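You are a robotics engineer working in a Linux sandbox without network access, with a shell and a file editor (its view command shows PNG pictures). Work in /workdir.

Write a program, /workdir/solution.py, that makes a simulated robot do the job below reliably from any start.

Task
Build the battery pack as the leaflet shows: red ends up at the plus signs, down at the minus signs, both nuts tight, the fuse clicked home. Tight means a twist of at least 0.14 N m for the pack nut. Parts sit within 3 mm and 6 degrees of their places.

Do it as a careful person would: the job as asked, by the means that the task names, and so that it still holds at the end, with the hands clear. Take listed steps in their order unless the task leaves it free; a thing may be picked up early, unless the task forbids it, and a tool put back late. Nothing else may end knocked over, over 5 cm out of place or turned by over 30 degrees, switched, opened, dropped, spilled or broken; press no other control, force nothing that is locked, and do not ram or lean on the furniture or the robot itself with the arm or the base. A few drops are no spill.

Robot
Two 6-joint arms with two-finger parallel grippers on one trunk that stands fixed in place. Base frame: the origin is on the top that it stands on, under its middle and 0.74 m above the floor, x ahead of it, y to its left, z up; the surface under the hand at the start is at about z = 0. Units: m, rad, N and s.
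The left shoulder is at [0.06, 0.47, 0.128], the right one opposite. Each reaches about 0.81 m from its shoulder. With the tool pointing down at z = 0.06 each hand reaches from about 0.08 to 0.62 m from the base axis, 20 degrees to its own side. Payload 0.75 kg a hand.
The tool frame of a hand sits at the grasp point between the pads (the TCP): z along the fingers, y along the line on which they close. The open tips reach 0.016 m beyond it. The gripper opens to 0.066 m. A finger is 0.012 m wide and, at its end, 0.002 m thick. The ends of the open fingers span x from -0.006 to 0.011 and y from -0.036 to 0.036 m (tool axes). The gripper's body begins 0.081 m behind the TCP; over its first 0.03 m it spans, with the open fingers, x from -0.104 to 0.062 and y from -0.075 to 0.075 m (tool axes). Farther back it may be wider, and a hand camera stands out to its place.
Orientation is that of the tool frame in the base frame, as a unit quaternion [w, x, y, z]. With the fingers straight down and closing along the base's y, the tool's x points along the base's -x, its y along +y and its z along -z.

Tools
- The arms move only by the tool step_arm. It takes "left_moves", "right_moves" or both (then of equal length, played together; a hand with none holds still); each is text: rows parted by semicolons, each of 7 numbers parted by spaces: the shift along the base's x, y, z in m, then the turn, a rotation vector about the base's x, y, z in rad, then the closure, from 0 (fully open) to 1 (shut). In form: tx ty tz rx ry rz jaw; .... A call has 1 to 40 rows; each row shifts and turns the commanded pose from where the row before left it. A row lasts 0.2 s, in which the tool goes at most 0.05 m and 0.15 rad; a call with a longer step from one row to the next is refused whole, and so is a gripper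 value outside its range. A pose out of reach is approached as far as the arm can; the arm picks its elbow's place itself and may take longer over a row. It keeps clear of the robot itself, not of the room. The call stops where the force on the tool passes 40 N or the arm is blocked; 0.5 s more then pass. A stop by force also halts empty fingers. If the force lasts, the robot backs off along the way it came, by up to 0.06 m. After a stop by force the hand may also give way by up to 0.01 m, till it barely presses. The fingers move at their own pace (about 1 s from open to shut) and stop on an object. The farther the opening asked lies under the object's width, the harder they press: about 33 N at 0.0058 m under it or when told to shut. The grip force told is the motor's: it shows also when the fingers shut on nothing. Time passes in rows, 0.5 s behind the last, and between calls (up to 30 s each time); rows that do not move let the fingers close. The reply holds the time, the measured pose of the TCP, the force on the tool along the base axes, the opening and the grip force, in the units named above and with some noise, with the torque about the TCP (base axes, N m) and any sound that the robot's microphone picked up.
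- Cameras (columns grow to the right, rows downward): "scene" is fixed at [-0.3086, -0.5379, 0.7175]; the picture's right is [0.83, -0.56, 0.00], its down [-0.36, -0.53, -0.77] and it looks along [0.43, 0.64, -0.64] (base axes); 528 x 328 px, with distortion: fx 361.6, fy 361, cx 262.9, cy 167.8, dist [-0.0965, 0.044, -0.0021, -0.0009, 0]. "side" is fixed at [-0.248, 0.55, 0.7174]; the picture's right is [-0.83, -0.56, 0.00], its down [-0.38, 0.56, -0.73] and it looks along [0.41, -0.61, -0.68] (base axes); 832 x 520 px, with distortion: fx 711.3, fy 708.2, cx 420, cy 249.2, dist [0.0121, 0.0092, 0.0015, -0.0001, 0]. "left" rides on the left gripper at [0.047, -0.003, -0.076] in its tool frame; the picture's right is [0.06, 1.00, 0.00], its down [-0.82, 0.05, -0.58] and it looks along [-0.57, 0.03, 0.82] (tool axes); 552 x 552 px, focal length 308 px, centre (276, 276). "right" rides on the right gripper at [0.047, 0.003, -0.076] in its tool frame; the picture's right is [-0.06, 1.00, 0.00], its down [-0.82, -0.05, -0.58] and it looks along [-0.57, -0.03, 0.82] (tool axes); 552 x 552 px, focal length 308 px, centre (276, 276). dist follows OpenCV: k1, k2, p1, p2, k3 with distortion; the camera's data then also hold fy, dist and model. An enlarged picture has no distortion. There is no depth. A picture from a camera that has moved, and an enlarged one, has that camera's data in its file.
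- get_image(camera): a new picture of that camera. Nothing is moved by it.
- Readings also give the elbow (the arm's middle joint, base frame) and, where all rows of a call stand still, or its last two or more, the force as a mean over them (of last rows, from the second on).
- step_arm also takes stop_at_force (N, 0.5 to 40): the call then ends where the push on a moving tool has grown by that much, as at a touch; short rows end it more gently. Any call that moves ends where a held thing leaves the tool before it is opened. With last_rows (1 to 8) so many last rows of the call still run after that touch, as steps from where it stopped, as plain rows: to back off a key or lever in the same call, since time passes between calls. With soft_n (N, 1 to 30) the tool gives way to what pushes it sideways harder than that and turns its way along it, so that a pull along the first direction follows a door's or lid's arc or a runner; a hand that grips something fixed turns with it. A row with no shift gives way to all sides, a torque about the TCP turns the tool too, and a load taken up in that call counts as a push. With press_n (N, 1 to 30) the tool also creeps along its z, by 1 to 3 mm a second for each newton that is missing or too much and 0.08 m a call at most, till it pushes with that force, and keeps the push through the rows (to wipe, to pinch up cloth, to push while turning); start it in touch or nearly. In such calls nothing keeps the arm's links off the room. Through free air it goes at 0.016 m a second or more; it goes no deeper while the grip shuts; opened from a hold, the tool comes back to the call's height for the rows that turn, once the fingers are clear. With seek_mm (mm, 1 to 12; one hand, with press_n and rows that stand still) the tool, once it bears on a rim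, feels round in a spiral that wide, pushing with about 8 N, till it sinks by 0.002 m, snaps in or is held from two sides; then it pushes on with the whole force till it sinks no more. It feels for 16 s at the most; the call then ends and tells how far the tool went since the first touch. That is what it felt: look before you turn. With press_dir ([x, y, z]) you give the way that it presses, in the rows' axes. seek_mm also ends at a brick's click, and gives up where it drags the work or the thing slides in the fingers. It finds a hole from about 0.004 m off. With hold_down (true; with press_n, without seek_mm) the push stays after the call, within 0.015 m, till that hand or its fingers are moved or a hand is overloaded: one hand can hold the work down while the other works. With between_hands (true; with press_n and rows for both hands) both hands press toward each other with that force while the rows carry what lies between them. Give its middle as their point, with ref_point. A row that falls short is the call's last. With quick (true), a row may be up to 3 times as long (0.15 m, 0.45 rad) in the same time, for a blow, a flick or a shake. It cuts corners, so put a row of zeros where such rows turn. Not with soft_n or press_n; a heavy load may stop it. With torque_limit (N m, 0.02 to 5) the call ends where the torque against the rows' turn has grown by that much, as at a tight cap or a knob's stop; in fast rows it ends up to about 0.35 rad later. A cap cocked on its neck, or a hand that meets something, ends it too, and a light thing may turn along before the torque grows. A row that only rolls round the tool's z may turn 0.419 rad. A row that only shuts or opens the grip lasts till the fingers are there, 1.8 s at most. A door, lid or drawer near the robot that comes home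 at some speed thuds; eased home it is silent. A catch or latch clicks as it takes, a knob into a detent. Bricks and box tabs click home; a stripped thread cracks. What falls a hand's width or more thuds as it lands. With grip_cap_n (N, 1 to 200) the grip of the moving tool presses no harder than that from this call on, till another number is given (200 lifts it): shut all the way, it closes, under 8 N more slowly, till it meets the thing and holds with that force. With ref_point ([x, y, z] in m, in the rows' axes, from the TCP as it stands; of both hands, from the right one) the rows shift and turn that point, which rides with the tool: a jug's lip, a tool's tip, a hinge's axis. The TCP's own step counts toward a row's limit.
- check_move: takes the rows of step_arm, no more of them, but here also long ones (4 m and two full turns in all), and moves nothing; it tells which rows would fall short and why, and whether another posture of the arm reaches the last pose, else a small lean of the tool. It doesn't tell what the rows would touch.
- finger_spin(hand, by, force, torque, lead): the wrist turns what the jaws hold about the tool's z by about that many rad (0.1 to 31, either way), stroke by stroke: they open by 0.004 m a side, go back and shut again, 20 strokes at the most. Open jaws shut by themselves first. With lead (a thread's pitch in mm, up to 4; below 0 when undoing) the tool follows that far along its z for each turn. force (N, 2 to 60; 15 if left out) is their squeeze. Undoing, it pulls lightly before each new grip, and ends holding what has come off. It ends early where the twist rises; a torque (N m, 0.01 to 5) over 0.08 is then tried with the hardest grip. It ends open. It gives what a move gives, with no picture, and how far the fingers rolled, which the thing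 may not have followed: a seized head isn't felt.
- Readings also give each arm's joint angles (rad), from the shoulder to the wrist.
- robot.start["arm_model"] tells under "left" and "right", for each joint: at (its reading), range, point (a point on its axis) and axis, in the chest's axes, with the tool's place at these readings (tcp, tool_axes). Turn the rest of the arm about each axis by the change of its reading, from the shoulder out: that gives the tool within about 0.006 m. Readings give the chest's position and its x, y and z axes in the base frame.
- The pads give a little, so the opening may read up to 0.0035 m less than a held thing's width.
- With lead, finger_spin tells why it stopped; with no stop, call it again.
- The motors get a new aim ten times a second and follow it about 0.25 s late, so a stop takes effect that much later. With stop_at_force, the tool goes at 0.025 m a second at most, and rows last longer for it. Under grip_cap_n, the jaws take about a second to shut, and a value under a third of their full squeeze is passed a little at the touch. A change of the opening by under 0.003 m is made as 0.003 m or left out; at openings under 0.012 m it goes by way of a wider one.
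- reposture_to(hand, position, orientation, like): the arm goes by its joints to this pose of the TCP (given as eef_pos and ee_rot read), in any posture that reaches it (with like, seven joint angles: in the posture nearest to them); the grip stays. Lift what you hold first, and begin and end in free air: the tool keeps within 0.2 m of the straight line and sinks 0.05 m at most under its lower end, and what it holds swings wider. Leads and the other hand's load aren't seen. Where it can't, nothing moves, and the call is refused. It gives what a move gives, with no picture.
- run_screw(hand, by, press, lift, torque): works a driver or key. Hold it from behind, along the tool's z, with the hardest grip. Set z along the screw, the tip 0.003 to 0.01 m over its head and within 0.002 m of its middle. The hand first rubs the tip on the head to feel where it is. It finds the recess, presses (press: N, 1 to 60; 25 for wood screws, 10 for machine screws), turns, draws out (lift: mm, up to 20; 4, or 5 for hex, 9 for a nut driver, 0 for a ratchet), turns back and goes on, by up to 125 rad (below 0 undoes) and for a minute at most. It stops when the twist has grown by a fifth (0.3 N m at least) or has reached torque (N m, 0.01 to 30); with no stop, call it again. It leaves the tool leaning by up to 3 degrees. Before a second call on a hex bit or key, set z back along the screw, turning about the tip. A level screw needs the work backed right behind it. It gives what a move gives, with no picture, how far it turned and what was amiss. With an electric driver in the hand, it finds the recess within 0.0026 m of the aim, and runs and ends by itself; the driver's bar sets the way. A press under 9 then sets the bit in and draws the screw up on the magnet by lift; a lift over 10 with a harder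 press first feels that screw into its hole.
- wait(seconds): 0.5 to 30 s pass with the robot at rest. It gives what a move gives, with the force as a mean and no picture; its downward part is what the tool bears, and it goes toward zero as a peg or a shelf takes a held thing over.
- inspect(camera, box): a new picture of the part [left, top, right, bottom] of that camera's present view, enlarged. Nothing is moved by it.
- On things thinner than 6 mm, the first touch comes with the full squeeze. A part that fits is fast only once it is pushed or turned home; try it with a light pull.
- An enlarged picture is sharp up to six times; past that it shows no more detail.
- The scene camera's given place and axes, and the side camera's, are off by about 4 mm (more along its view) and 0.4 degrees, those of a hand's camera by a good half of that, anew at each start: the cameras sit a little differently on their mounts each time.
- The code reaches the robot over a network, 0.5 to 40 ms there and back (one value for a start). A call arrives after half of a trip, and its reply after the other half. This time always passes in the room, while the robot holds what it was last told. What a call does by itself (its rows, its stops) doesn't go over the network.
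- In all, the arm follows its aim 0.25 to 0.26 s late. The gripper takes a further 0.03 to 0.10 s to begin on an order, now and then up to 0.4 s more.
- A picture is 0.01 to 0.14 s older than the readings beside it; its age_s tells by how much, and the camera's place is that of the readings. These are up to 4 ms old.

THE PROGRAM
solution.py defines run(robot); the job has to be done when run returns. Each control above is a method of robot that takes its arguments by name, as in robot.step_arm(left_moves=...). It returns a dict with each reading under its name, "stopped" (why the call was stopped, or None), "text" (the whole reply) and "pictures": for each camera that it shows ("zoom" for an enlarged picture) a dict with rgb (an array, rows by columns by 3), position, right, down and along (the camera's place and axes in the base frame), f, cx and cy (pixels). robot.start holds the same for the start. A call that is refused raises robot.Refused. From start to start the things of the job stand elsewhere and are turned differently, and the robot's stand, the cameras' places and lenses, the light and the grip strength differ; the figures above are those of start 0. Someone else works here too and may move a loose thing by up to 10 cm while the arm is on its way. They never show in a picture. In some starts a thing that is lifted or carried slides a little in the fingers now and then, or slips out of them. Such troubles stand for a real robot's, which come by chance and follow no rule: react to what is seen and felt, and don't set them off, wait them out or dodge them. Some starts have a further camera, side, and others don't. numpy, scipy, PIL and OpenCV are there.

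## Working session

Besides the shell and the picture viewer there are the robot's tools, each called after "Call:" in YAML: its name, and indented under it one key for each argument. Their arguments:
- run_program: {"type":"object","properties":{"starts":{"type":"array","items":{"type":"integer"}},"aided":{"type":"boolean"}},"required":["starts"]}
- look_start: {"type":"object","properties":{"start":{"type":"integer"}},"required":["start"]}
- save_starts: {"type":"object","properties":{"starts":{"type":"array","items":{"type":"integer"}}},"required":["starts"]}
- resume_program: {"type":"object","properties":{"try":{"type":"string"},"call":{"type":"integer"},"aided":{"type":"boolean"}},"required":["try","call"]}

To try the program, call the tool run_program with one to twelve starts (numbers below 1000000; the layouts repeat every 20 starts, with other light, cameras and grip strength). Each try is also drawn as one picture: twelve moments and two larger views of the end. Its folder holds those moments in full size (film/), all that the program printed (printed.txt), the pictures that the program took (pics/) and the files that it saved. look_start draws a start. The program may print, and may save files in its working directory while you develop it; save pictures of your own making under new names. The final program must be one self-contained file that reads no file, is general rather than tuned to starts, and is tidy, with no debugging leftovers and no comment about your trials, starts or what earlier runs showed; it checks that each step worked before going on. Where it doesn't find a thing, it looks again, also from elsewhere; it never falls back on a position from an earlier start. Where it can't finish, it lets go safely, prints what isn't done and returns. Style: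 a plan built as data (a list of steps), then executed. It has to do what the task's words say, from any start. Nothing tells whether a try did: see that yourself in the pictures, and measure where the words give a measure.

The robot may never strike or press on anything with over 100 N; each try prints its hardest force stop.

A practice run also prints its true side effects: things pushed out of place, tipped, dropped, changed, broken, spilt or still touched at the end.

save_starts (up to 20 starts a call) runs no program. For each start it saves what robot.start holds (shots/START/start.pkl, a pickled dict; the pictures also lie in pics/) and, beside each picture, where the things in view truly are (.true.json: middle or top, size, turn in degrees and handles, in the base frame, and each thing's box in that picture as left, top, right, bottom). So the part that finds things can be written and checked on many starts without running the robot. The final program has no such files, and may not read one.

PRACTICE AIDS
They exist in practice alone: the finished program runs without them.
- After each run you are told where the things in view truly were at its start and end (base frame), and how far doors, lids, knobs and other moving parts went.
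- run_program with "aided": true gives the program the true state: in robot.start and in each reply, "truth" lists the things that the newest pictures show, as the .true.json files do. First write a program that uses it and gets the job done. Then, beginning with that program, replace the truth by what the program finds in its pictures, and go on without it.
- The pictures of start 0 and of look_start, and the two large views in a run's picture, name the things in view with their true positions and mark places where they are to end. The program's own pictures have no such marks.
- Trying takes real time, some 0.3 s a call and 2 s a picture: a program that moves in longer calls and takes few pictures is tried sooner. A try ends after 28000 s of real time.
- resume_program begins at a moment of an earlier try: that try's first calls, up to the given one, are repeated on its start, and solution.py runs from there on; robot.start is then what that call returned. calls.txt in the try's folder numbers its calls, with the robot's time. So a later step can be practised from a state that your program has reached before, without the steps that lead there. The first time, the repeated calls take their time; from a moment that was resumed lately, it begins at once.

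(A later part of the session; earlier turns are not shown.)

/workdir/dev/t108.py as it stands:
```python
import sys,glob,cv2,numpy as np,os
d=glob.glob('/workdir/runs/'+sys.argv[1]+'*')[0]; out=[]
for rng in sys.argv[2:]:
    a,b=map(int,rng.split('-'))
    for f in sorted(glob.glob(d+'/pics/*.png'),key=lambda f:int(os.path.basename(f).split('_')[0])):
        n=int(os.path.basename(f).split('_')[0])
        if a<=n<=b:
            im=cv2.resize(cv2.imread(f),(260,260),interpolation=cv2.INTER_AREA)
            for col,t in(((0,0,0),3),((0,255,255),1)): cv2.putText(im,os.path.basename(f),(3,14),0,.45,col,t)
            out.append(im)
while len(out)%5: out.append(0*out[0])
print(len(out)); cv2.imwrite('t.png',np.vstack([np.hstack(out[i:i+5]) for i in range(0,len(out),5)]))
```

Call:
run_program:
  starts: [2010,2032,2053,2074,2095,2116,2138,2159,2168,2183,2211,2237]

```text
start 2010: the program ran to its end; ended at 1141 s after 747 calls; force stops 0; side effects: none; picture: runs/046_start2010/film.png
truly, at the start (base frame, m): cell holder middle [0.303, 0.008, 0.047], turned 145.0 degrees; pack cell middle [0.253, 0.27, 0.037], turned 54.0 degrees; pack cell middle [0.256, 0.216, 0.037], turned 52.0 degrees; pack cell middle [0.367, 0.282, 0.037], turned 175.0 degrees; pack cell middle [0.325, 0.25, 0.037], turned -23.0 degrees; pack cell middle [0.329, 0.14, 0.037], turned -81.0 degrees; pack cell middle [0.389, 0.209, 0.037], turned 24.0 degrees; contact plate middle [0.404, -0.184, 0.009], turned -84.0 degrees; protection board middle [0.316, -0.155, 0.02], turned -48.0 degrees; blade fuse middle [0.277, -0.248, 0.014], turned -84.0 degrees; pack nut middle [0.224, -0.146, 0.008], turned 0.0 degrees; pack nut middle [0.229, -0.195, 0.007], turned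 -126.0 degrees; lid tray middle [0.344, -0.19, 0.008], turned -84.0 degrees; cell tray middle [0.324, 0.212, 0.009], turned -86.0 degrees; battery pack leaflet middle [0.588, -0.016, 0.133], turned -93.0 degrees
truly, at the end (base frame, m): cell holder middle [0.257, 0.024, 0.047], turned 145.0 degrees; pack cell middle [0.283, 0.02, 0.041], turned -69.0 degrees; pack cell middle [0.269, 0.0, 0.041], turned 136.0 degrees; pack cell middle [0.244, 0.047, 0.041], turned -137.0 degrees; pack cell middle [0.264, 0.033, 0.041], turned -72.0 degrees; pack cell middle [0.25, 0.014, 0.041], turned -25.0 degrees; pack cell middle [0.23, 0.028, 0.041], turned -67.0 degrees; contact plate middle [0.256, 0.024, 0.074], turned 145.0 degrees; protection board middle [0.256, 0.024, 0.085], turned 144.0 degrees; blade fuse middle [0.261, 0.031, 0.094], turned 144.0 degrees; pack nut middle [0.299, -0.006, 0.089], turned -177.0 degrees; pack nut middle [0.214, 0.054, 0.089], turned -6.0 degrees; cell tray middle [0.324, 0.212, 0.009], turned -86.0 degrees; lid tray middle [0.345, -0.19, 0.008], turned -84.0 degrees
The pack is built.

start 2032: the program ran to its end; ended at 1143 s after 738 calls; force stops 0; side effects: none; picture: runs/046_start2032/film.png
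truly, at the start (base frame, m): cell holder middle [0.251, 0.017, 0.047], turned 121.0 degrees; pack cell middle [0.233, 0.259, 0.037], turned 110.0 degrees; pack cell middle [0.281, 0.254, 0.037], turned -84.0 degrees; pack cell middle [0.292, 0.194, 0.037], turned -179.0 degrees; pack cell middle [0.395, 0.283, 0.033], turned -115.0 degrees; pack cell middle [0.379, 0.223, 0.033], turned 54.0 degrees; pack cell middle [0.316, 0.236, 0.037], turned 91.0 degrees; contact plate middle [0.349, -0.188, 0.009], turned -87.0 degrees; protection board middle [0.281, -0.134, 0.018], turned 142.0 degrees; blade fuse middle [0.22, -0.245, 0.014], turned -87.0 degrees; pack nut middle [0.195, -0.119, 0.011], turned 162.0 degrees; pack nut middle [0.217, -0.19, 0.011], turned -87.0 degrees; cell tray middle [0.29, 0.205, 0.009], turned -90.0 degrees; lid tray middle [0.289, -0.191, 0.008], turned -87.0 degrees; battery pack leaflet middle [0.546, 0.054, 0.133], turned -91.0 degrees
truly, at the end (base frame, m): cell holder middle [0.232, 0.022, 0.047], turned 124.0 degrees; pack cell middle [0.209, 0.035, 0.041], turned -151.0 degrees; pack cell middle [0.243, 0.028, 0.041], turned -91.0 degrees; pack cell middle [0.223, 0.015, 0.041], turned 36.0 degrees; pack cell middle [0.229, 0.048, 0.041], turned 89.0 degrees; pack cell middle [0.256, 0.008, 0.041], turned -1.0 degrees; pack cell middle [0.236, -0.005, 0.041], turned 48.0 degrees; contact plate middle [0.232, 0.022, 0.074], turned 124.0 degrees; protection board middle [0.232, 0.021, 0.085], turned 124.0 degrees; blade fuse middle [0.239, 0.026, 0.094], turned 124.0 degrees; pack nut middle [0.203, 0.065, 0.089], turned -100.0 degrees; pack nut middle [0.262, -0.021, 0.089], turned -146.0 degrees; cell tray middle [0.29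, 0.205, 0.009], turned -90.0 degrees; lid tray middle [0.289, -0.191, 0.008], turned -87.0 degrees
The pack is built.

start 2053: the program ran to its end; ended at 1125 s after 713 calls; force stops 0; side effects: none; picture: runs/046_start2053/film.png
truly, at the start (base frame, m): cell holder middle [0.323, 0.061, 0.047], turned 8.0 degrees; pack cell middle [0.297, 0.317, 0.037], turned 113.0 degrees; pack cell middle [0.285, 0.27, 0.037], turned -51.0 degrees; pack cell middle [0.263, 0.204, 0.037], turned -92.0 degrees; pack cell middle [0.342, 0.324, 0.037], turned 137.0 degrees; pack cell middle [0.234, 0.297, 0.037], turned 120.0 degrees; pack cell middle [0.365, 0.193, 0.037], turned -40.0 degrees; contact plate middle [0.35, -0.141, 0.009], turned -91.0 degrees; protection board middle [0.299, -0.067, 0.016], turned -161.0 degrees; blade fuse middle [0.217, -0.189, 0.014], turned -91.0 degrees; pack nut middle [0.217, -0.06, 0.011], turned 105.0 degrees; pack nut middle [0.218, -0.134, 0.011], turned -91.0 degrees; lid tray middle [0.29, -0.14, 0.008], turned -91.0 degrees; battery pack leaflet middle [0.541, 0.09, 0.133], turned -87.0 degrees; cell tray middle [0.299, 0.253, 0.009], turned -92.0 degrees
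truly, at the end (base frame, m): cell holder middle [0.233, 0.008, 0.047], turned -34.0 degrees; pack cell middle [0.207, 0.012, 0.041], turned -24.0 degrees; pack cell middle [0.26, 0.005, 0.041], turned 19.0 degrees; pack cell middle [0.24, 0.018, 0.041], turned -35.0 degrees; pack cell middle [0.246, -0.015, 0.041], turned -1.0 degrees; pack cell middle [0.227, -0.002, 0.041], turned 146.0 degrees; pack cell middle [0.22, 0.032, 0.041], turned -175.0 degrees; contact plate middle [0.234, 0.008, 0.074], turned 145.0 degrees; protection board middle [0.234, 0.008, 0.085], turned -35.0 degrees; blade fuse middle [0.229, 0.001, 0.094], turned 145.0 degrees; pack nut middle [0.276, -0.021, 0.089], turned -36.0 degrees; pack nut middle [0.19, 0.038, 0.089], turned 171.0 degrees; cell tray middle [0.299, 0.253, 0.009], turned -92.0 degrees; lid tray middle [0.29, -0.142, 0.008], turned -91.0 degrees
The pack is built.

start 2074: the program ran to its end; ended at 1194 s after 792 calls; force stops 0; side effects: none; picture: runs/046_start2074/film.png
truly, at the start (base frame, m): cell holder middle [0.226, 0.084, 0.047], turned -127.0 degrees; pack cell middle [0.218, 0.351, 0.033], turned -41.0 degrees; pack cell middle [0.24, 0.235, 0.037], turned -42.0 degrees; pack cell middle [0.173, 0.207, 0.037], turned -171.0 degrees; pack cell middle [0.308, 0.193, 0.037], turned 132.0 degrees; pack cell middle [0.15, 0.298, 0.033], turned -31.0 degrees; pack cell middle [0.306, 0.238, 0.037], turned 25.0 degrees; contact plate middle [0.289, -0.128, 0.009], turned -100.0 degrees; protection board middle [0.161, -0.059, 0.016], turned -18.0 degrees; blade fuse middle [0.168, -0.19, 0.014], turned -90.0 degrees; pack nut middle [0.168, -0.085, 0.011], turned -90.0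 degrees; pack nut middle [0.168, -0.135, 0.011], turned -90.0 degrees; lid tray middle [0.24, -0.14, 0.008], turned -90.0 degrees; battery pack leaflet middle [0.486, 0.184, 0.133], turned -89.0 degrees; cell tray middle [0.24, 0.255, 0.009], turned -90.0 degrees
truly, at the end (base frame, m): cell holder middle [0.212, 0.031, 0.047], turned 156.0 degrees; pack cell middle [0.195, 0.051, 0.041], turned 26.0 degrees; pack cell middle [0.185, 0.029, 0.041], turned -117.0 degrees; pack cell middle [0.207, 0.02, 0.041], turned -91.0 degrees; pack cell middle [0.229, 0.01, 0.041], turned 10.0 degrees; pack cell middle [0.239, 0.032, 0.041], turned -38.0 degrees; pack cell middle [0.217, 0.042, 0.041], turned -109.0 degrees; contact plate middle [0.211, 0.031, 0.074], turned -24.0 degrees; protection board middle [0.212, 0.031, 0.085], turned 156.0 degrees; blade fuse middle [0.215, 0.039, 0.094], turned 156.0 degrees; pack nut middle [0.26, 0.01, 0.089], turned 123.0 degrees; pack nut middle [0.164, 0.052, 0.089], turned 66.0 degrees; cell tray middle [0.24, 0.255, 0.009], turned -90.0 degrees; lid tray middle [0.24, -0.14, 0.008], turned -90.0 degrees; battery pack leaflet middle [0.486, 0.184, 0.133], turned -89.0 degrees
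The pack is built.

start 2095: the program ran to its end; ended at 1286 s after 826 calls; force stops 0; side effects: none; picture: runs/046_start2095/film.png
truly, at the start (base frame, m): cell holder middle [0.272, 0.021, 0.047], turned 77.0 degrees; pack cell middle [0.259, 0.274, 0.037], turned -38.0 degrees; pack cell middle [0.203, 0.351, 0.033], turned 124.0 degrees; pack cell middle [0.149, 0.265, 0.033], turned -105.0 degrees; pack cell middle [0.303, 0.283, 0.037], turned 104.0 degrees; pack cell middle [0.353, 0.194, 0.009], turned -118.0 degrees; pack cell middle [0.326, 0.35, 0.033], turned -19.0 degrees; contact plate middle [0.299, -0.158, 0.009], turned -92.0 degrees; protection board middle [0.129, -0.1, 0.015], turned 40.0 degrees; blade fuse middle [0.165, -0.203, 0.014], turned -92.0 degrees; pack nut middle [0.167, -0.097, 0.012], turned -93.0 degrees; pack nut middle [0.151, -0.142, 0.011], turned -32.0 degrees; battery pack leaflet middle [0.48, -0.005, 0.133], turned -92.0 degrees; lid tray middle [0.239, -0.155, 0.008], turned -92.0 degrees; cell tray middle [0.24, 0.255, 0.009], turned -90.0 degrees
truly, at the end (base frame, m): cell holder middle [0.245, -0.023, 0.047], turned 21.0 degrees; pack cell middle [0.241, -0.012, 0.041], turned -151.0 degrees; pack cell middle [0.249, -0.035, 0.041], turned -164.0 degrees; pack cell middle [0.219, -0.02, 0.041], turned -23.0 degrees; pack cell middle [0.263, -0.004, 0.041], turned 158.0 degrees; pack cell middle [0.272, -0.026, 0.041], turned -80.0 degrees; pack cell middle [0.227, -0.043, 0.041], turned -14.0 degrees; contact plate middle [0.245, -0.023, 0.074], turned -159.0 degrees; protection board middle [0.246, -0.023, 0.085], turned 21.0 degrees; blade fuse middle [0.249, -0.032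, 0.094], turned 22.0 degrees; pack nut middle [0.197, -0.042, 0.089], turned 124.0 degrees; pack nut middle [0.294, -0.005, 0.089], turned 34.0 degrees; cell tray middle [0.24, 0.255, 0.009], turned -90.0 degrees; lid tray middle [0.24, -0.164, 0.008], turned -90.0 degrees
Trouble while trying to put on the contact plate: the plate slipped out of the fingers.
Trouble while trying to put on the first nut: the nut is not seen in the fingers.
Trouble while trying to put on the second nut: the nut is not where it was.
The pack is built.

start 2116: the program ran to its end; ended at 1185 s after 791 calls; force stops 0; side effects: none; picture: runs/046_start2116/film.png
truly, at the start (base frame, m): cell holder middle [0.238, -0.002, 0.047], turned 115.0 degrees; pack cell middle [0.149, 0.137, 0.033], turned 110.0 degrees; pack cell middle [0.264, 0.133, 0.037], turned -138.0 degrees; pack cell middle [0.224, 0.229, 0.037], turned -63.0 degrees; pack cell middle [0.275, 0.255, 0.037], turned -90.0 degrees; pack cell middle [0.261, 0.222, 0.037], turned -18.0 degrees; pack cell middle [0.365, 0.262, 0.009], turned -92.0 degrees; contact plate middle [0.3, -0.205, 0.009], turned -87.0 degrees; protection board middle [0.267, -0.243, 0.019], turned 109.0 degrees; blade fuse middle [0.171, -0.263, 0.014], turned -87.0 degrees; pack nut middle [0.165, -0.158, 0.011], turned -87.0 degrees; pack nut middle [0.201, -0.21, 0.011], turned -81.0 degrees; lid tray middle [0.24, -0.209, 0.008], turned -87.0 degrees; battery pack leaflet middle [0.495, 0.094, 0.133], turned -91.0 degrees; cell tray middle [0.24, 0.205, 0.009], turned -90.0 degrees
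truly, at the end (base frame, m): cell holder middle [0.211, 0.008, 0.047], turned 137.0 degrees; pack cell middle [0.22, -0.017, 0.041], turned -94.0 degrees; pack cell middle [0.203, -0.001, 0.041], turned -62.0 degrees; pack cell middle [0.185, 0.015, 0.041], turned -100.0 degrees; pack cell middle [0.236, 0.0, 0.041], turned -134.0 degrees; pack cell middle [0.219, 0.016, 0.041], turned 79.0 degrees; pack cell middle [0.202, 0.033, 0.041], turned 109.0 degrees; contact plate middle [0.21, 0.007, 0.074], turned 137.0 degrees; protection board middle [0.21, 0.008, 0.085], turned 137.0 degrees; blade fuse middle [0.216, 0.014, 0.094], turned 137.0 degrees; pack nut middle [0.249, -0.028, 0.089], turned 53.0 degrees; pack nut middle [0.173, 0.043, 0.089], turned -24.0 degrees; lid tray middle [0.24, -0.209, 0.008], turned -87.0 degrees; cell tray middle [0.24, 0.206, 0.009], turned -90.0 degrees; battery pack leaflet middle [0.495, 0.094, 0.133], turned -91.0 degrees
The pack is built.

start 2138: the program ran to its end; ended at 1112 s after 719 calls; force stops 0; side effects: none; picture: runs/046_start2138/film.png
truly, at the start (base frame, m): cell holder middle [0.222, 0.046, 0.047], turned 179.0 degrees; pack cell middle [0.187, 0.217, 0.037], turned 161.0 degrees; pack cell middle [0.266, 0.286, 0.037], turned -17.0 degrees; pack cell middle [0.234, 0.183, 0.037], turned -101.0 degrees; pack cell middle [0.329, 0.166, 0.033], turned -121.0 degrees; pack cell middle [0.195, 0.16, 0.033], turned 93.0 degrees; pack cell middle [0.275, 0.205, 0.037], turned -90.0 degrees; contact plate middle [0.3, -0.14, 0.009], turned -90.0 degrees; protection board middle [0.179, -0.113, 0.021], turned 36.0 degrees; blade fuse middle [0.168, -0.19, 0.014], turned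 -90.0 degrees; pack nut middle [0.168, -0.085, 0.011], turned -90.0 degrees; battery pack leaflet middle [0.482, 0.038, 0.133], turned -92.0 degrees; cell tray middle [0.24, 0.255, 0.009], turned -90.0 degrees; lid tray middle [0.24, -0.14, 0.008], turned -90.0 degrees
truly, at the end (base frame, m): cell holder middle [0.213, 0.007, 0.047], turned 152.0 degrees; pack cell middle [0.24, 0.006, 0.041], turned 56.0 degrees; pack cell middle [0.198, 0.029, 0.041], turned -132.0 degrees; pack cell middle [0.228, -0.015, 0.041], turned -64.0 degrees; pack cell middle [0.186, 0.007, 0.041], turned 2.0 degrees; pack cell middle [0.207, -0.004, 0.041], turned -27.0 degrees; pack cell middle [0.219, 0.017, 0.041], turned -2.0 degrees; contact plate middle [0.213, 0.007, 0.074], turned 152.0 degrees; protection board middle [0.212, 0.006, 0.085], turned 151.0 degrees; blade fuse middle [0.217, 0.014, 0.094], turned 151.0 degrees; pack nut middle [0.259, -0.018, 0.089], turned 115.0 degrees; pack nut middle [0.167, 0.031, 0.089], turned 23.0 degrees; cell tray middle [0.24, 0.256, 0.009], turned -90.0 degrees; lid tray middle [0.24, -0.14, 0.008], turned -90.0 degrees; battery pack leaflet middle [0.482, 0.038, 0.133], turned -92.0 degrees
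Trouble while trying to put on the second nut: the holder is not where it was.
The pack is built.

start 2159: the program ran to its end; ended at 1206 s after 790 calls; force stops 0; side effects: none; picture: runs/046_start2159/film.png
truly, at the start (base frame, m): cell holder middle [0.251, -0.065, 0.047], turned 19.0 degrees; pack cell middle [0.18, 0.125, 0.037], turned 9.0 degrees; pack cell middle [0.181, 0.085, 0.037], turned -43.0 degrees; pack cell middle [0.244, 0.135, 0.037], turned -101.0 degrees; pack cell middle [0.311, 0.166, 0.037], turned 87.0 degrees; pack cell middle [0.243, 0.204, 0.037], turned -153.0 degrees; pack cell middle [0.238, 0.095, 0.037], turned -120.0 degrees; contact plate middle [0.3, -0.24, 0.009], turned -90.0 degrees; protection board middle [0.27, -0.292, 0.018], turned 76.0 degrees; blade fuse middle [0.168, -0.29, 0.014], turned -90.0 degrees; pack nut middle [0.192, -0.189, 0.011], turned 60.0 degrees; pack nut middle [0.202, -0.252, 0.011], turned 149.0 degrees; lid tray middle [0.24, -0.24, 0.008], turned -90.0 degrees; battery pack leaflet middle [0.491, 0.005, 0.133], turned -86.0 degrees; cell tray middle [0.244, 0.16, 0.009], turned -87.0 degrees
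truly, at the end (base frame, m): cell holder middle [0.249, -0.016, 0.047], turned 16.0 degrees; pack cell middle [0.252, -0.028, 0.041], turned 172.0 degrees; pack cell middle [0.223, -0.011, 0.041], turned -89.0 degrees; pack cell middle [0.269, 0.002, 0.041], turned 130.0 degrees; pack cell middle [0.229, -0.034, 0.041], turned -77.0 degrees; pack cell middle [0.275, -0.021, 0.041], turned -33.0 degrees; pack cell middle [0.246, -0.004, 0.041], turned 138.0 degrees; contact plate middle [0.25, -0.016, 0.074], turned 16.0 degrees; protection board middle [0.249, -0.015, 0.085], turned 16.0 degrees; blade fuse middle [0.252, -0.024, 0.094], turned 16.0 degrees; pack nut middle [0.299, -0.002, 0.089], turned 79.0 degrees; pack nut middle [0.199, -0.03, 0.089], turned 110.0 degrees; lid tray middle [0.24, -0.24, 0.008], turned -90.0 degrees; cell tray middle [0.244, 0.161, 0.009], turned -87.0 degrees
The pack is built.

start 2168: the program ran to its end; ended at 1147 s after 756 calls; force stops 0; side effects: none; picture: runs/046_start2168/film.png
truly, at the start (base frame, m): cell holder middle [0.155, -0.018, 0.047], turned -6.0 degrees; pack cell middle [0.187, 0.138, 0.037], turned 140.0 degrees; pack cell middle [0.115, 0.197, 0.037], turned -171.0 degrees; pack cell middle [0.176, 0.197, 0.037], turned 49.0 degrees; pack cell middle [0.212, 0.251, 0.037], turned -85.0 degrees; pack cell middle [0.238, 0.164, 0.037], turned -123.0 degrees; pack cell middle [0.125, 0.265, 0.037], turned -42.0 degrees; contact plate middle [0.25, -0.191, 0.009], turned -75.0 degrees; protection board middle [0.245, -0.18, 0.018], turned 17.0 degrees; blade fuse middle [0.135, -0.272, 0.014], turned -75.0 degrees; pack nut middle [0.109, -0.171, 0.011], turned -75.0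 degrees; pack nut middle [0.121, -0.219, 0.011], turned -75.0 degrees; battery pack leaflet middle [0.443, -0.023, 0.133], turned -93.0 degrees; cell tray middle [0.181, 0.198, 0.009], turned -85.0 degrees; lid tray middle [0.192, -0.206, 0.008], turned -75.0 degrees
truly, at the end (base frame, m): cell holder middle [0.198, -0.012, 0.047], turned -17.0 degrees; pack cell middle [0.202, -0.001, 0.041], turned 49.0 degrees; pack cell middle [0.195, -0.023, 0.041], turned 82.0 degrees; pack cell middle [0.225, -0.007, 0.041], turned -20.0 degrees; pack cell middle [0.172, -0.016, 0.041], turned 131.0 degrees; pack cell middle [0.179, 0.006, 0.041], turned -29.0 degrees; pack cell middle [0.218, -0.03, 0.041], turned 61.0 degrees; contact plate middle [0.199, -0.012, 0.074], turned 163.0 degrees; protection board middle [0.199, -0.012, 0.085], turned -17.0 degrees; blade fuse middle [0.196, -0.021, 0.094], turned -16.0 degrees; pack nut middle [0.149, 0.003, 0.089], turned -164.0 degrees; pack nut middle [0.248, -0.027, 0.089], turned 112.0 degrees; lid tray middle [0.193, -0.206, 0.008], turned -75.0 degrees; cell tray middle [0.181, 0.199, 0.009], turned -85.0 degrees; battery pack leaflet middle [0.443, -0.023, 0.133], turned -93.0 degrees
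Trouble while trying to tighten the second nut: the left arm does not reach.
The pack is built.

start 2183: the program ran to its end; ended at 1189 s after 767 calls; force stops 0; side effects: none; picture: runs/046_start2183/film.png
truly, at the start (base frame, m): cell holder middle [0.188, -0.011, 0.047], turned 102.0 degrees; pack cell middle [0.126, 0.254, 0.037], turned -4.0 degrees; pack cell middle [0.271, 0.181, 0.037], turned -79.0 degrees; pack cell middle [0.188, 0.244, 0.037], turned -100.0 degrees; pack cell middle [0.232, 0.15, 0.037], turned -26.0 degrees; pack cell middle [0.175, 0.301, 0.033], turned -100.0 degrees; pack cell middle [0.28, 0.252, 0.033], turned 106.0 degrees; contact plate middle [0.25, -0.19, 0.009], turned -90.0 degrees; protection board middle [0.153, -0.157, 0.021], turned -15.0 degrees; blade fuse middle [0.118, -0.24, 0.014], turned -90.0 degrees; pack nut middle [0.106, -0.113, 0.011], turned -166.0 degrees; pack nut middle [0.132, -0.172, 0.011], turned 73.0 degrees; battery pack leaflet middle [0.426, -0.009, 0.133], turned -86.0 degrees; cell tray middle [0.197, 0.208, 0.009], turned -75.0 degrees; lid tray middle [0.19, -0.19, 0.008], turned -90.0 degrees
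truly, at the end (base frame, m): cell holder middle [0.195, 0.007, 0.047], turned 121.0 degrees; pack cell middle [0.205, 0.013, 0.041], turned -135.0 degrees; pack cell middle [0.197, -0.02, 0.041], turned 95.0 degrees; pack cell middle [0.172, 0.021, 0.041], turned -82.0 degrees; pack cell middle [0.185, 0.001, 0.041], turned -144.0 degrees; pack cell middle [0.193, 0.034, 0.041], turned 129.0 degrees; pack cell middle [0.218, -0.007, 0.041], turned 134.0 degrees; contact plate middle [0.194, 0.007, 0.074], turned -59.0 degrees; protection board middle [0.194, 0.007, 0.085], turned 121.0 degrees; blade fuse middle [0.202, 0.012, 0.094], turned 120.0 degrees; pack nut middle [0.222, -0.037, 0.089], turned 29.0 degrees; pack nut middle [0.168, 0.052, 0.089], turned -54.0 degrees; cell tray middle [0.197, 0.208, 0.009], turned -75.0 degrees; lid tray middle [0.19, -0.19, 0.008], turned -90.0 degrees; battery pack leaflet middle [0.426, -0.009, 0.133], turned -86.0 degrees
The pack is built.

start 2211: the program ran to its end; ended at 1254 s after 777 calls; force stops 0; side effects: none; picture: runs/046_start2211/film.png
truly, at the start (base frame, m): cell holder middle [0.292, -0.016, 0.047], turned 15.0 degrees; pack cell middle [0.381, 0.182, 0.033], turned -5.0 degrees; pack cell middle [0.306, 0.196, 0.037], turned 57.0 degrees; pack cell middle [0.255, 0.105, 0.037], turned -90.0 degrees; pack cell middle [0.223, 0.134, 0.037], turned 95.0 degrees; pack cell middle [0.247, 0.177, 0.037], turned -27.0 degrees; pack cell middle [0.345, 0.227, 0.037], turned -95.0 degrees; contact plate middle [0.341, -0.252, 0.009], turned 90.0 degrees; protection board middle [0.199, -0.157, 0.018], turned -177.0 degrees; blade fuse middle [0.215, -0.276, 0.014],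 turned -93.0 degrees; pack nut middle [0.219, -0.17, 0.012], turned -93.0 degrees; pack nut middle [0.197, -0.228, 0.011], turned 14.0 degrees; cell tray middle [0.29, 0.155, 0.009], turned -90.0 degrees; lid tray middle [0.289, -0.23, 0.008], turned -93.0 degrees; battery pack leaflet middle [0.527, -0.021, 0.133], turned -92.0 degrees
truly, at the end (base frame, m): cell holder middle [0.235, -0.005, 0.047], turned 5.0 degrees; pack cell middle [0.212, -0.019, 0.041], turned 89.0 degrees; pack cell middle [0.236, -0.016, 0.041], turned -35.0 degrees; pack cell middle [0.234, 0.007, 0.041], turned 169.0 degrees; pack cell middle [0.21, 0.005, 0.041], turned 119.0 degrees; pack cell middle [0.258, 0.009, 0.041], turned -118.0 degrees; pack cell middle [0.26, -0.014, 0.041], turned -1.0 degrees; contact plate middle [0.235, -0.004, 0.074], turned 5.0 degrees; protection board middle [0.236, -0.004, 0.085], turned 5.0 degrees; blade fuse middle [0.237, -0.013, 0.094], turned 5.0 degrees; pack nut middle [0.287, 0.0, 0.089], turned 172.0 degrees; pack nut middle [0.184, -0.009, 0.089], turned -106.0 degrees; lid tray middle [0.288, -0.231, 0.008], turned -93.0 degrees; cell tray middle [0.29, 0.155, 0.009], turned -90.0 degrees
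Trouble while trying to put in a cell of the front row: the cell slipped out of the fingers.
Trouble while trying to put in a cell of the front row: the cell slipped out of the fingers.
Trouble while trying to put on the contact plate: the plate slipped out of the fingers.
The pack is built.

start 2237: the program ran to its end; ended at 1326 s after 903 calls; force stops 0; side effects: none; picture: runs/046_start2237/film.png
truly, at the start (base frame, m): cell holder middle [0.213, 0.014, 0.047], turned -18.0 degrees; pack cell middle [0.204, 0.228, 0.037], turned -179.0 degrees; pack cell middle [0.149, 0.292, 0.033], turned 0.0 degrees; pack cell middle [0.18, 0.14, 0.037], turned -162.0 degrees; pack cell middle [0.15, 0.187, 0.033], turned -116.0 degrees; pack cell middle [0.275, 0.205, 0.037], turned -90.0 degrees; pack cell middle [0.327, 0.112, 0.033], turned -164.0 degrees; contact plate middle [0.3, -0.19, 0.009], turned -90.0 degrees; protection board middle [0.258, -0.29, 0.012], turned 23.0 degrees; blade fuse middle [0.168, -0.24, 0.014], turned -90.0 degrees; pack nut middle [0.168, -0.135, 0.011], turned -90.0 degrees; pack nut middle [0.121, -0.189, 0.007], turned 50.0 degrees; lid tray middle [0.24, -0.19, 0.008], turned -90.0 degrees; battery pack leaflet middle [0.485, 0.097, 0.133], turned -87.0 degrees; cell tray middle [0.24, 0.205, 0.009], turned -90.0 degrees
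truly, at the end (base frame, m): cell holder middle [0.202, 0.005, 0.047], turned -35.0 degrees; pack cell middle [0.175, 0.009, 0.041], turned -130.0 degrees; pack cell middle [0.214, -0.018, 0.041], turned -112.0 degrees; pack cell middle [0.209, 0.015, 0.041], turned -79.0 degrees; pack cell middle [0.229, 0.001, 0.041], turned 124.0 degrees; pack cell middle [0.195, -0.005, 0.041], turned 119.0 degrees; pack cell middle [0.19, 0.029, 0.041], turned -10.0 degrees; contact plate middle [0.202, 0.005, 0.074], turned 145.0 degrees; protection board middle [0.203, 0.005, 0.085], turned -35.0 degrees; blade fuse middle [0.197, -0.002, 0.094], turned 143.0 degrees; pack nut middle [0.16, 0.035, 0.089], turned -15.0 degrees; pack nut middle [0.245, -0.025, 0.089], turned 134.0 degrees; lid tray middle [0.24, -0.191, 0.008], turned -90.0 degrees; cell tray middle [0.24, 0.205, 0.009], turned -90.0 degrees; battery pack leaflet middle [0.485, 0.097, 0.133], turned -87.0 degrees
Trouble while trying to put in a cell of the front row: the cell slipped out of the fingers.
Trouble while trying to tighten the second nut: the holder is not where it was.
The pack is built.
```

```bash
cd /workdir; for d in runs/045_* runs/046_*; do cmp -s solution.py $d/solution.py || echo "differs: $d"; done; echo compared; grep -c "open(\|pickle\|#dev\|truth" solution.py; cat runs/045_*/printed.txt runs/046_*/printed.txt | sort | uniq -c; echo; grep -l slipped runs/045_*/printed.txt runs/046_*/printed.txt; grep -l Trouble runs/045_*/printed.txt runs/046_*/printed.txt | wc -l; cd dev; python t107.py 046 && cp t.png pol046.png
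```

```text
compared
0
     24 The pack is built.
      1 Trouble while trying to put in a cell of the back row: the cell slipped out of the fingers.
      3 Trouble while trying to put in a cell of the front row: the cell slipped out of the fingers.
      1 Trouble while trying to put on the board: the board is not where it was.
      2 Trouble while trying to put on the contact plate: the plate slipped out of the fingers.
      1 Trouble while trying to put on the first nut: the nut is not seen in the fingers.
      1 Trouble while trying to put on the second nut: the holder is not where it was.
      2 Trouble while trying to put on the second nut: the nut is not seen in the fingers.
      1 Trouble while trying to put on the second nut: the nut is not where it was.
      3 Trouble while trying to tighten the second nut: the holder is not where it was.
      1 Trouble while trying to tighten the second nut: the left arm does not reach.

runs/045_start1189/printed.txt
runs/046_start2095/printed.txt
runs/046_start2211/printed.txt
runs/046_start2237/printed.txt
10
```

View /workdir/dev/pol046.png

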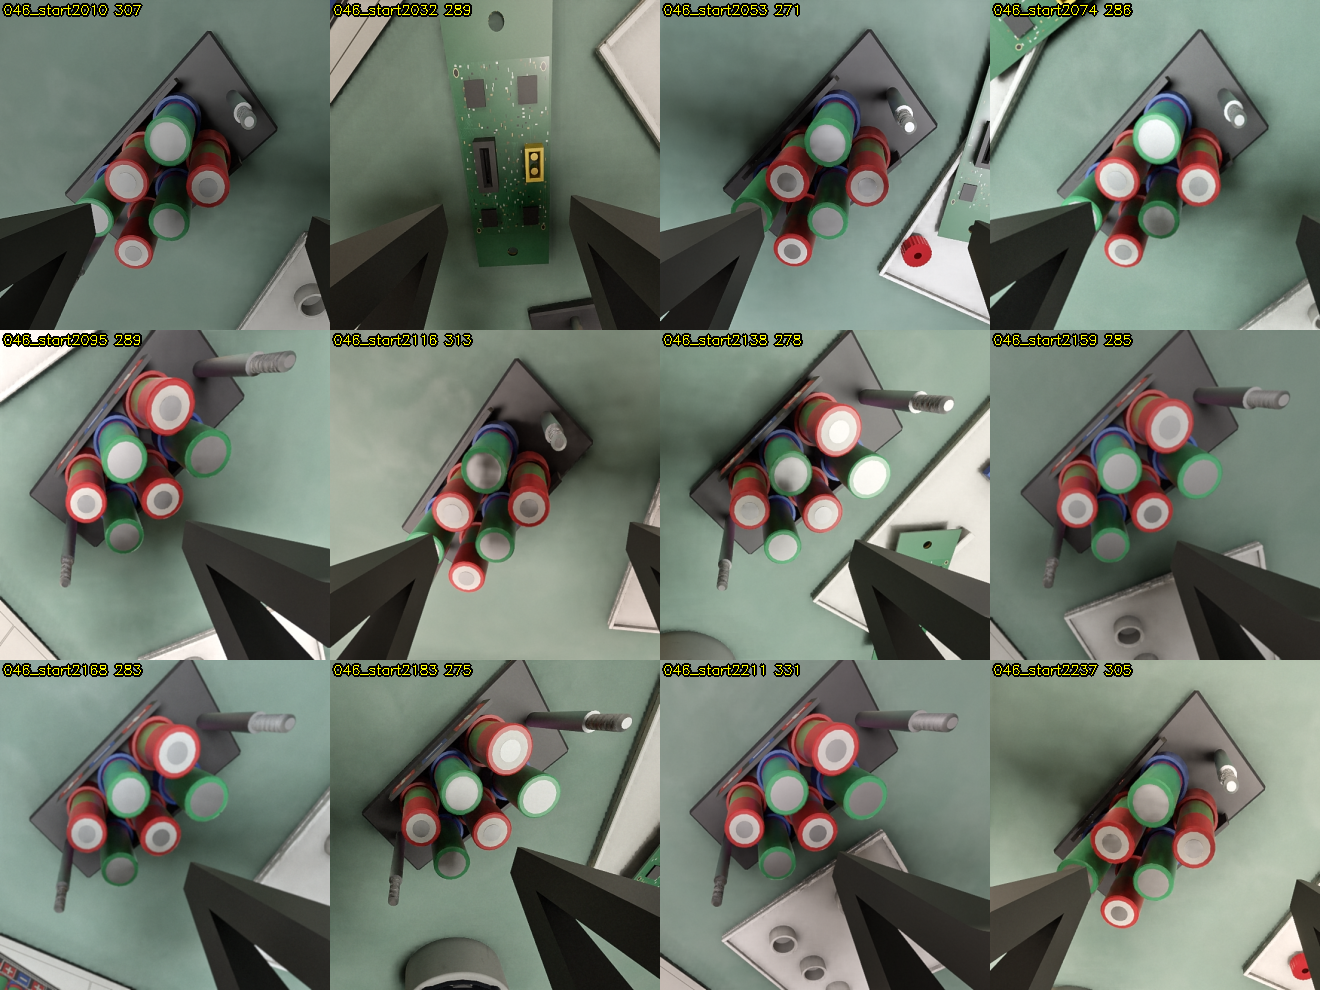

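View /workdir/runs/046_start2095/film.png

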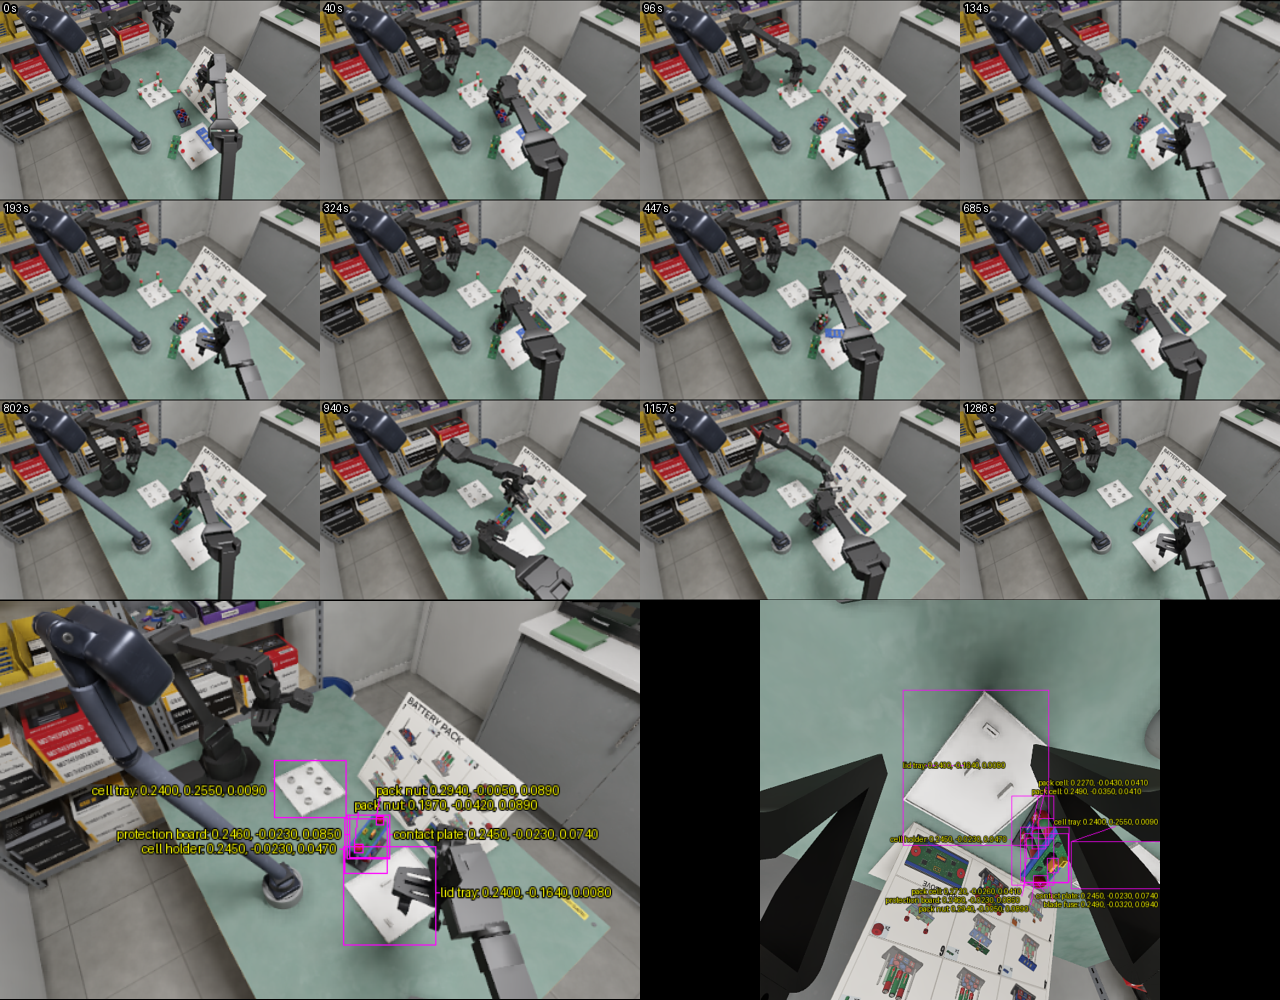

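```bash
cd /workdir/dev; python t108.py 046_start2032 250-280 && cp t.png pol2032.png
```

```text
10
```

View /workdir/dev/pol2032.png

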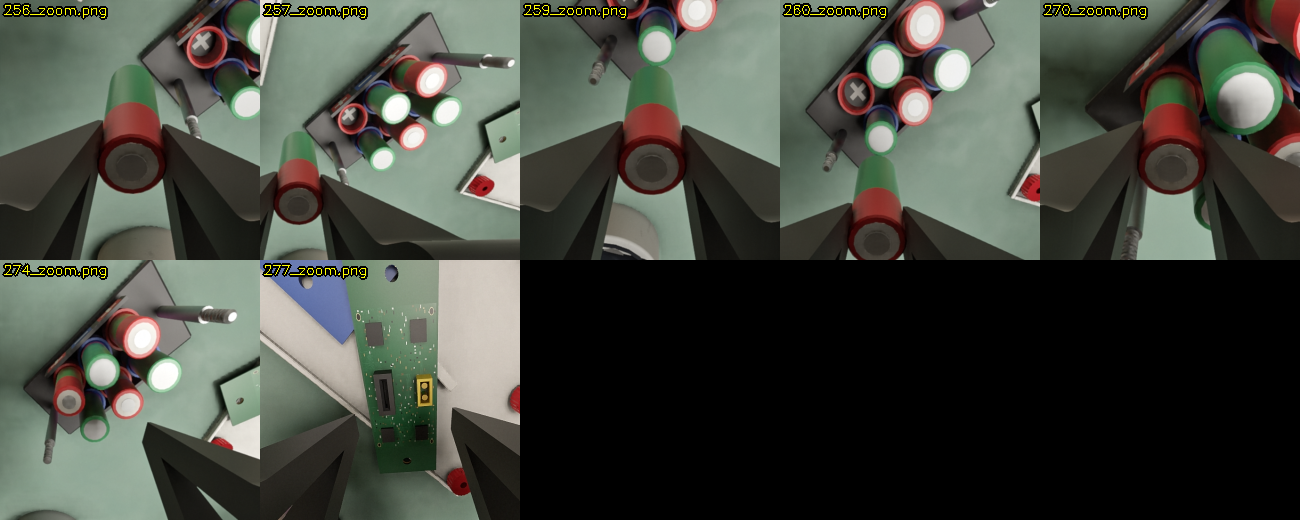

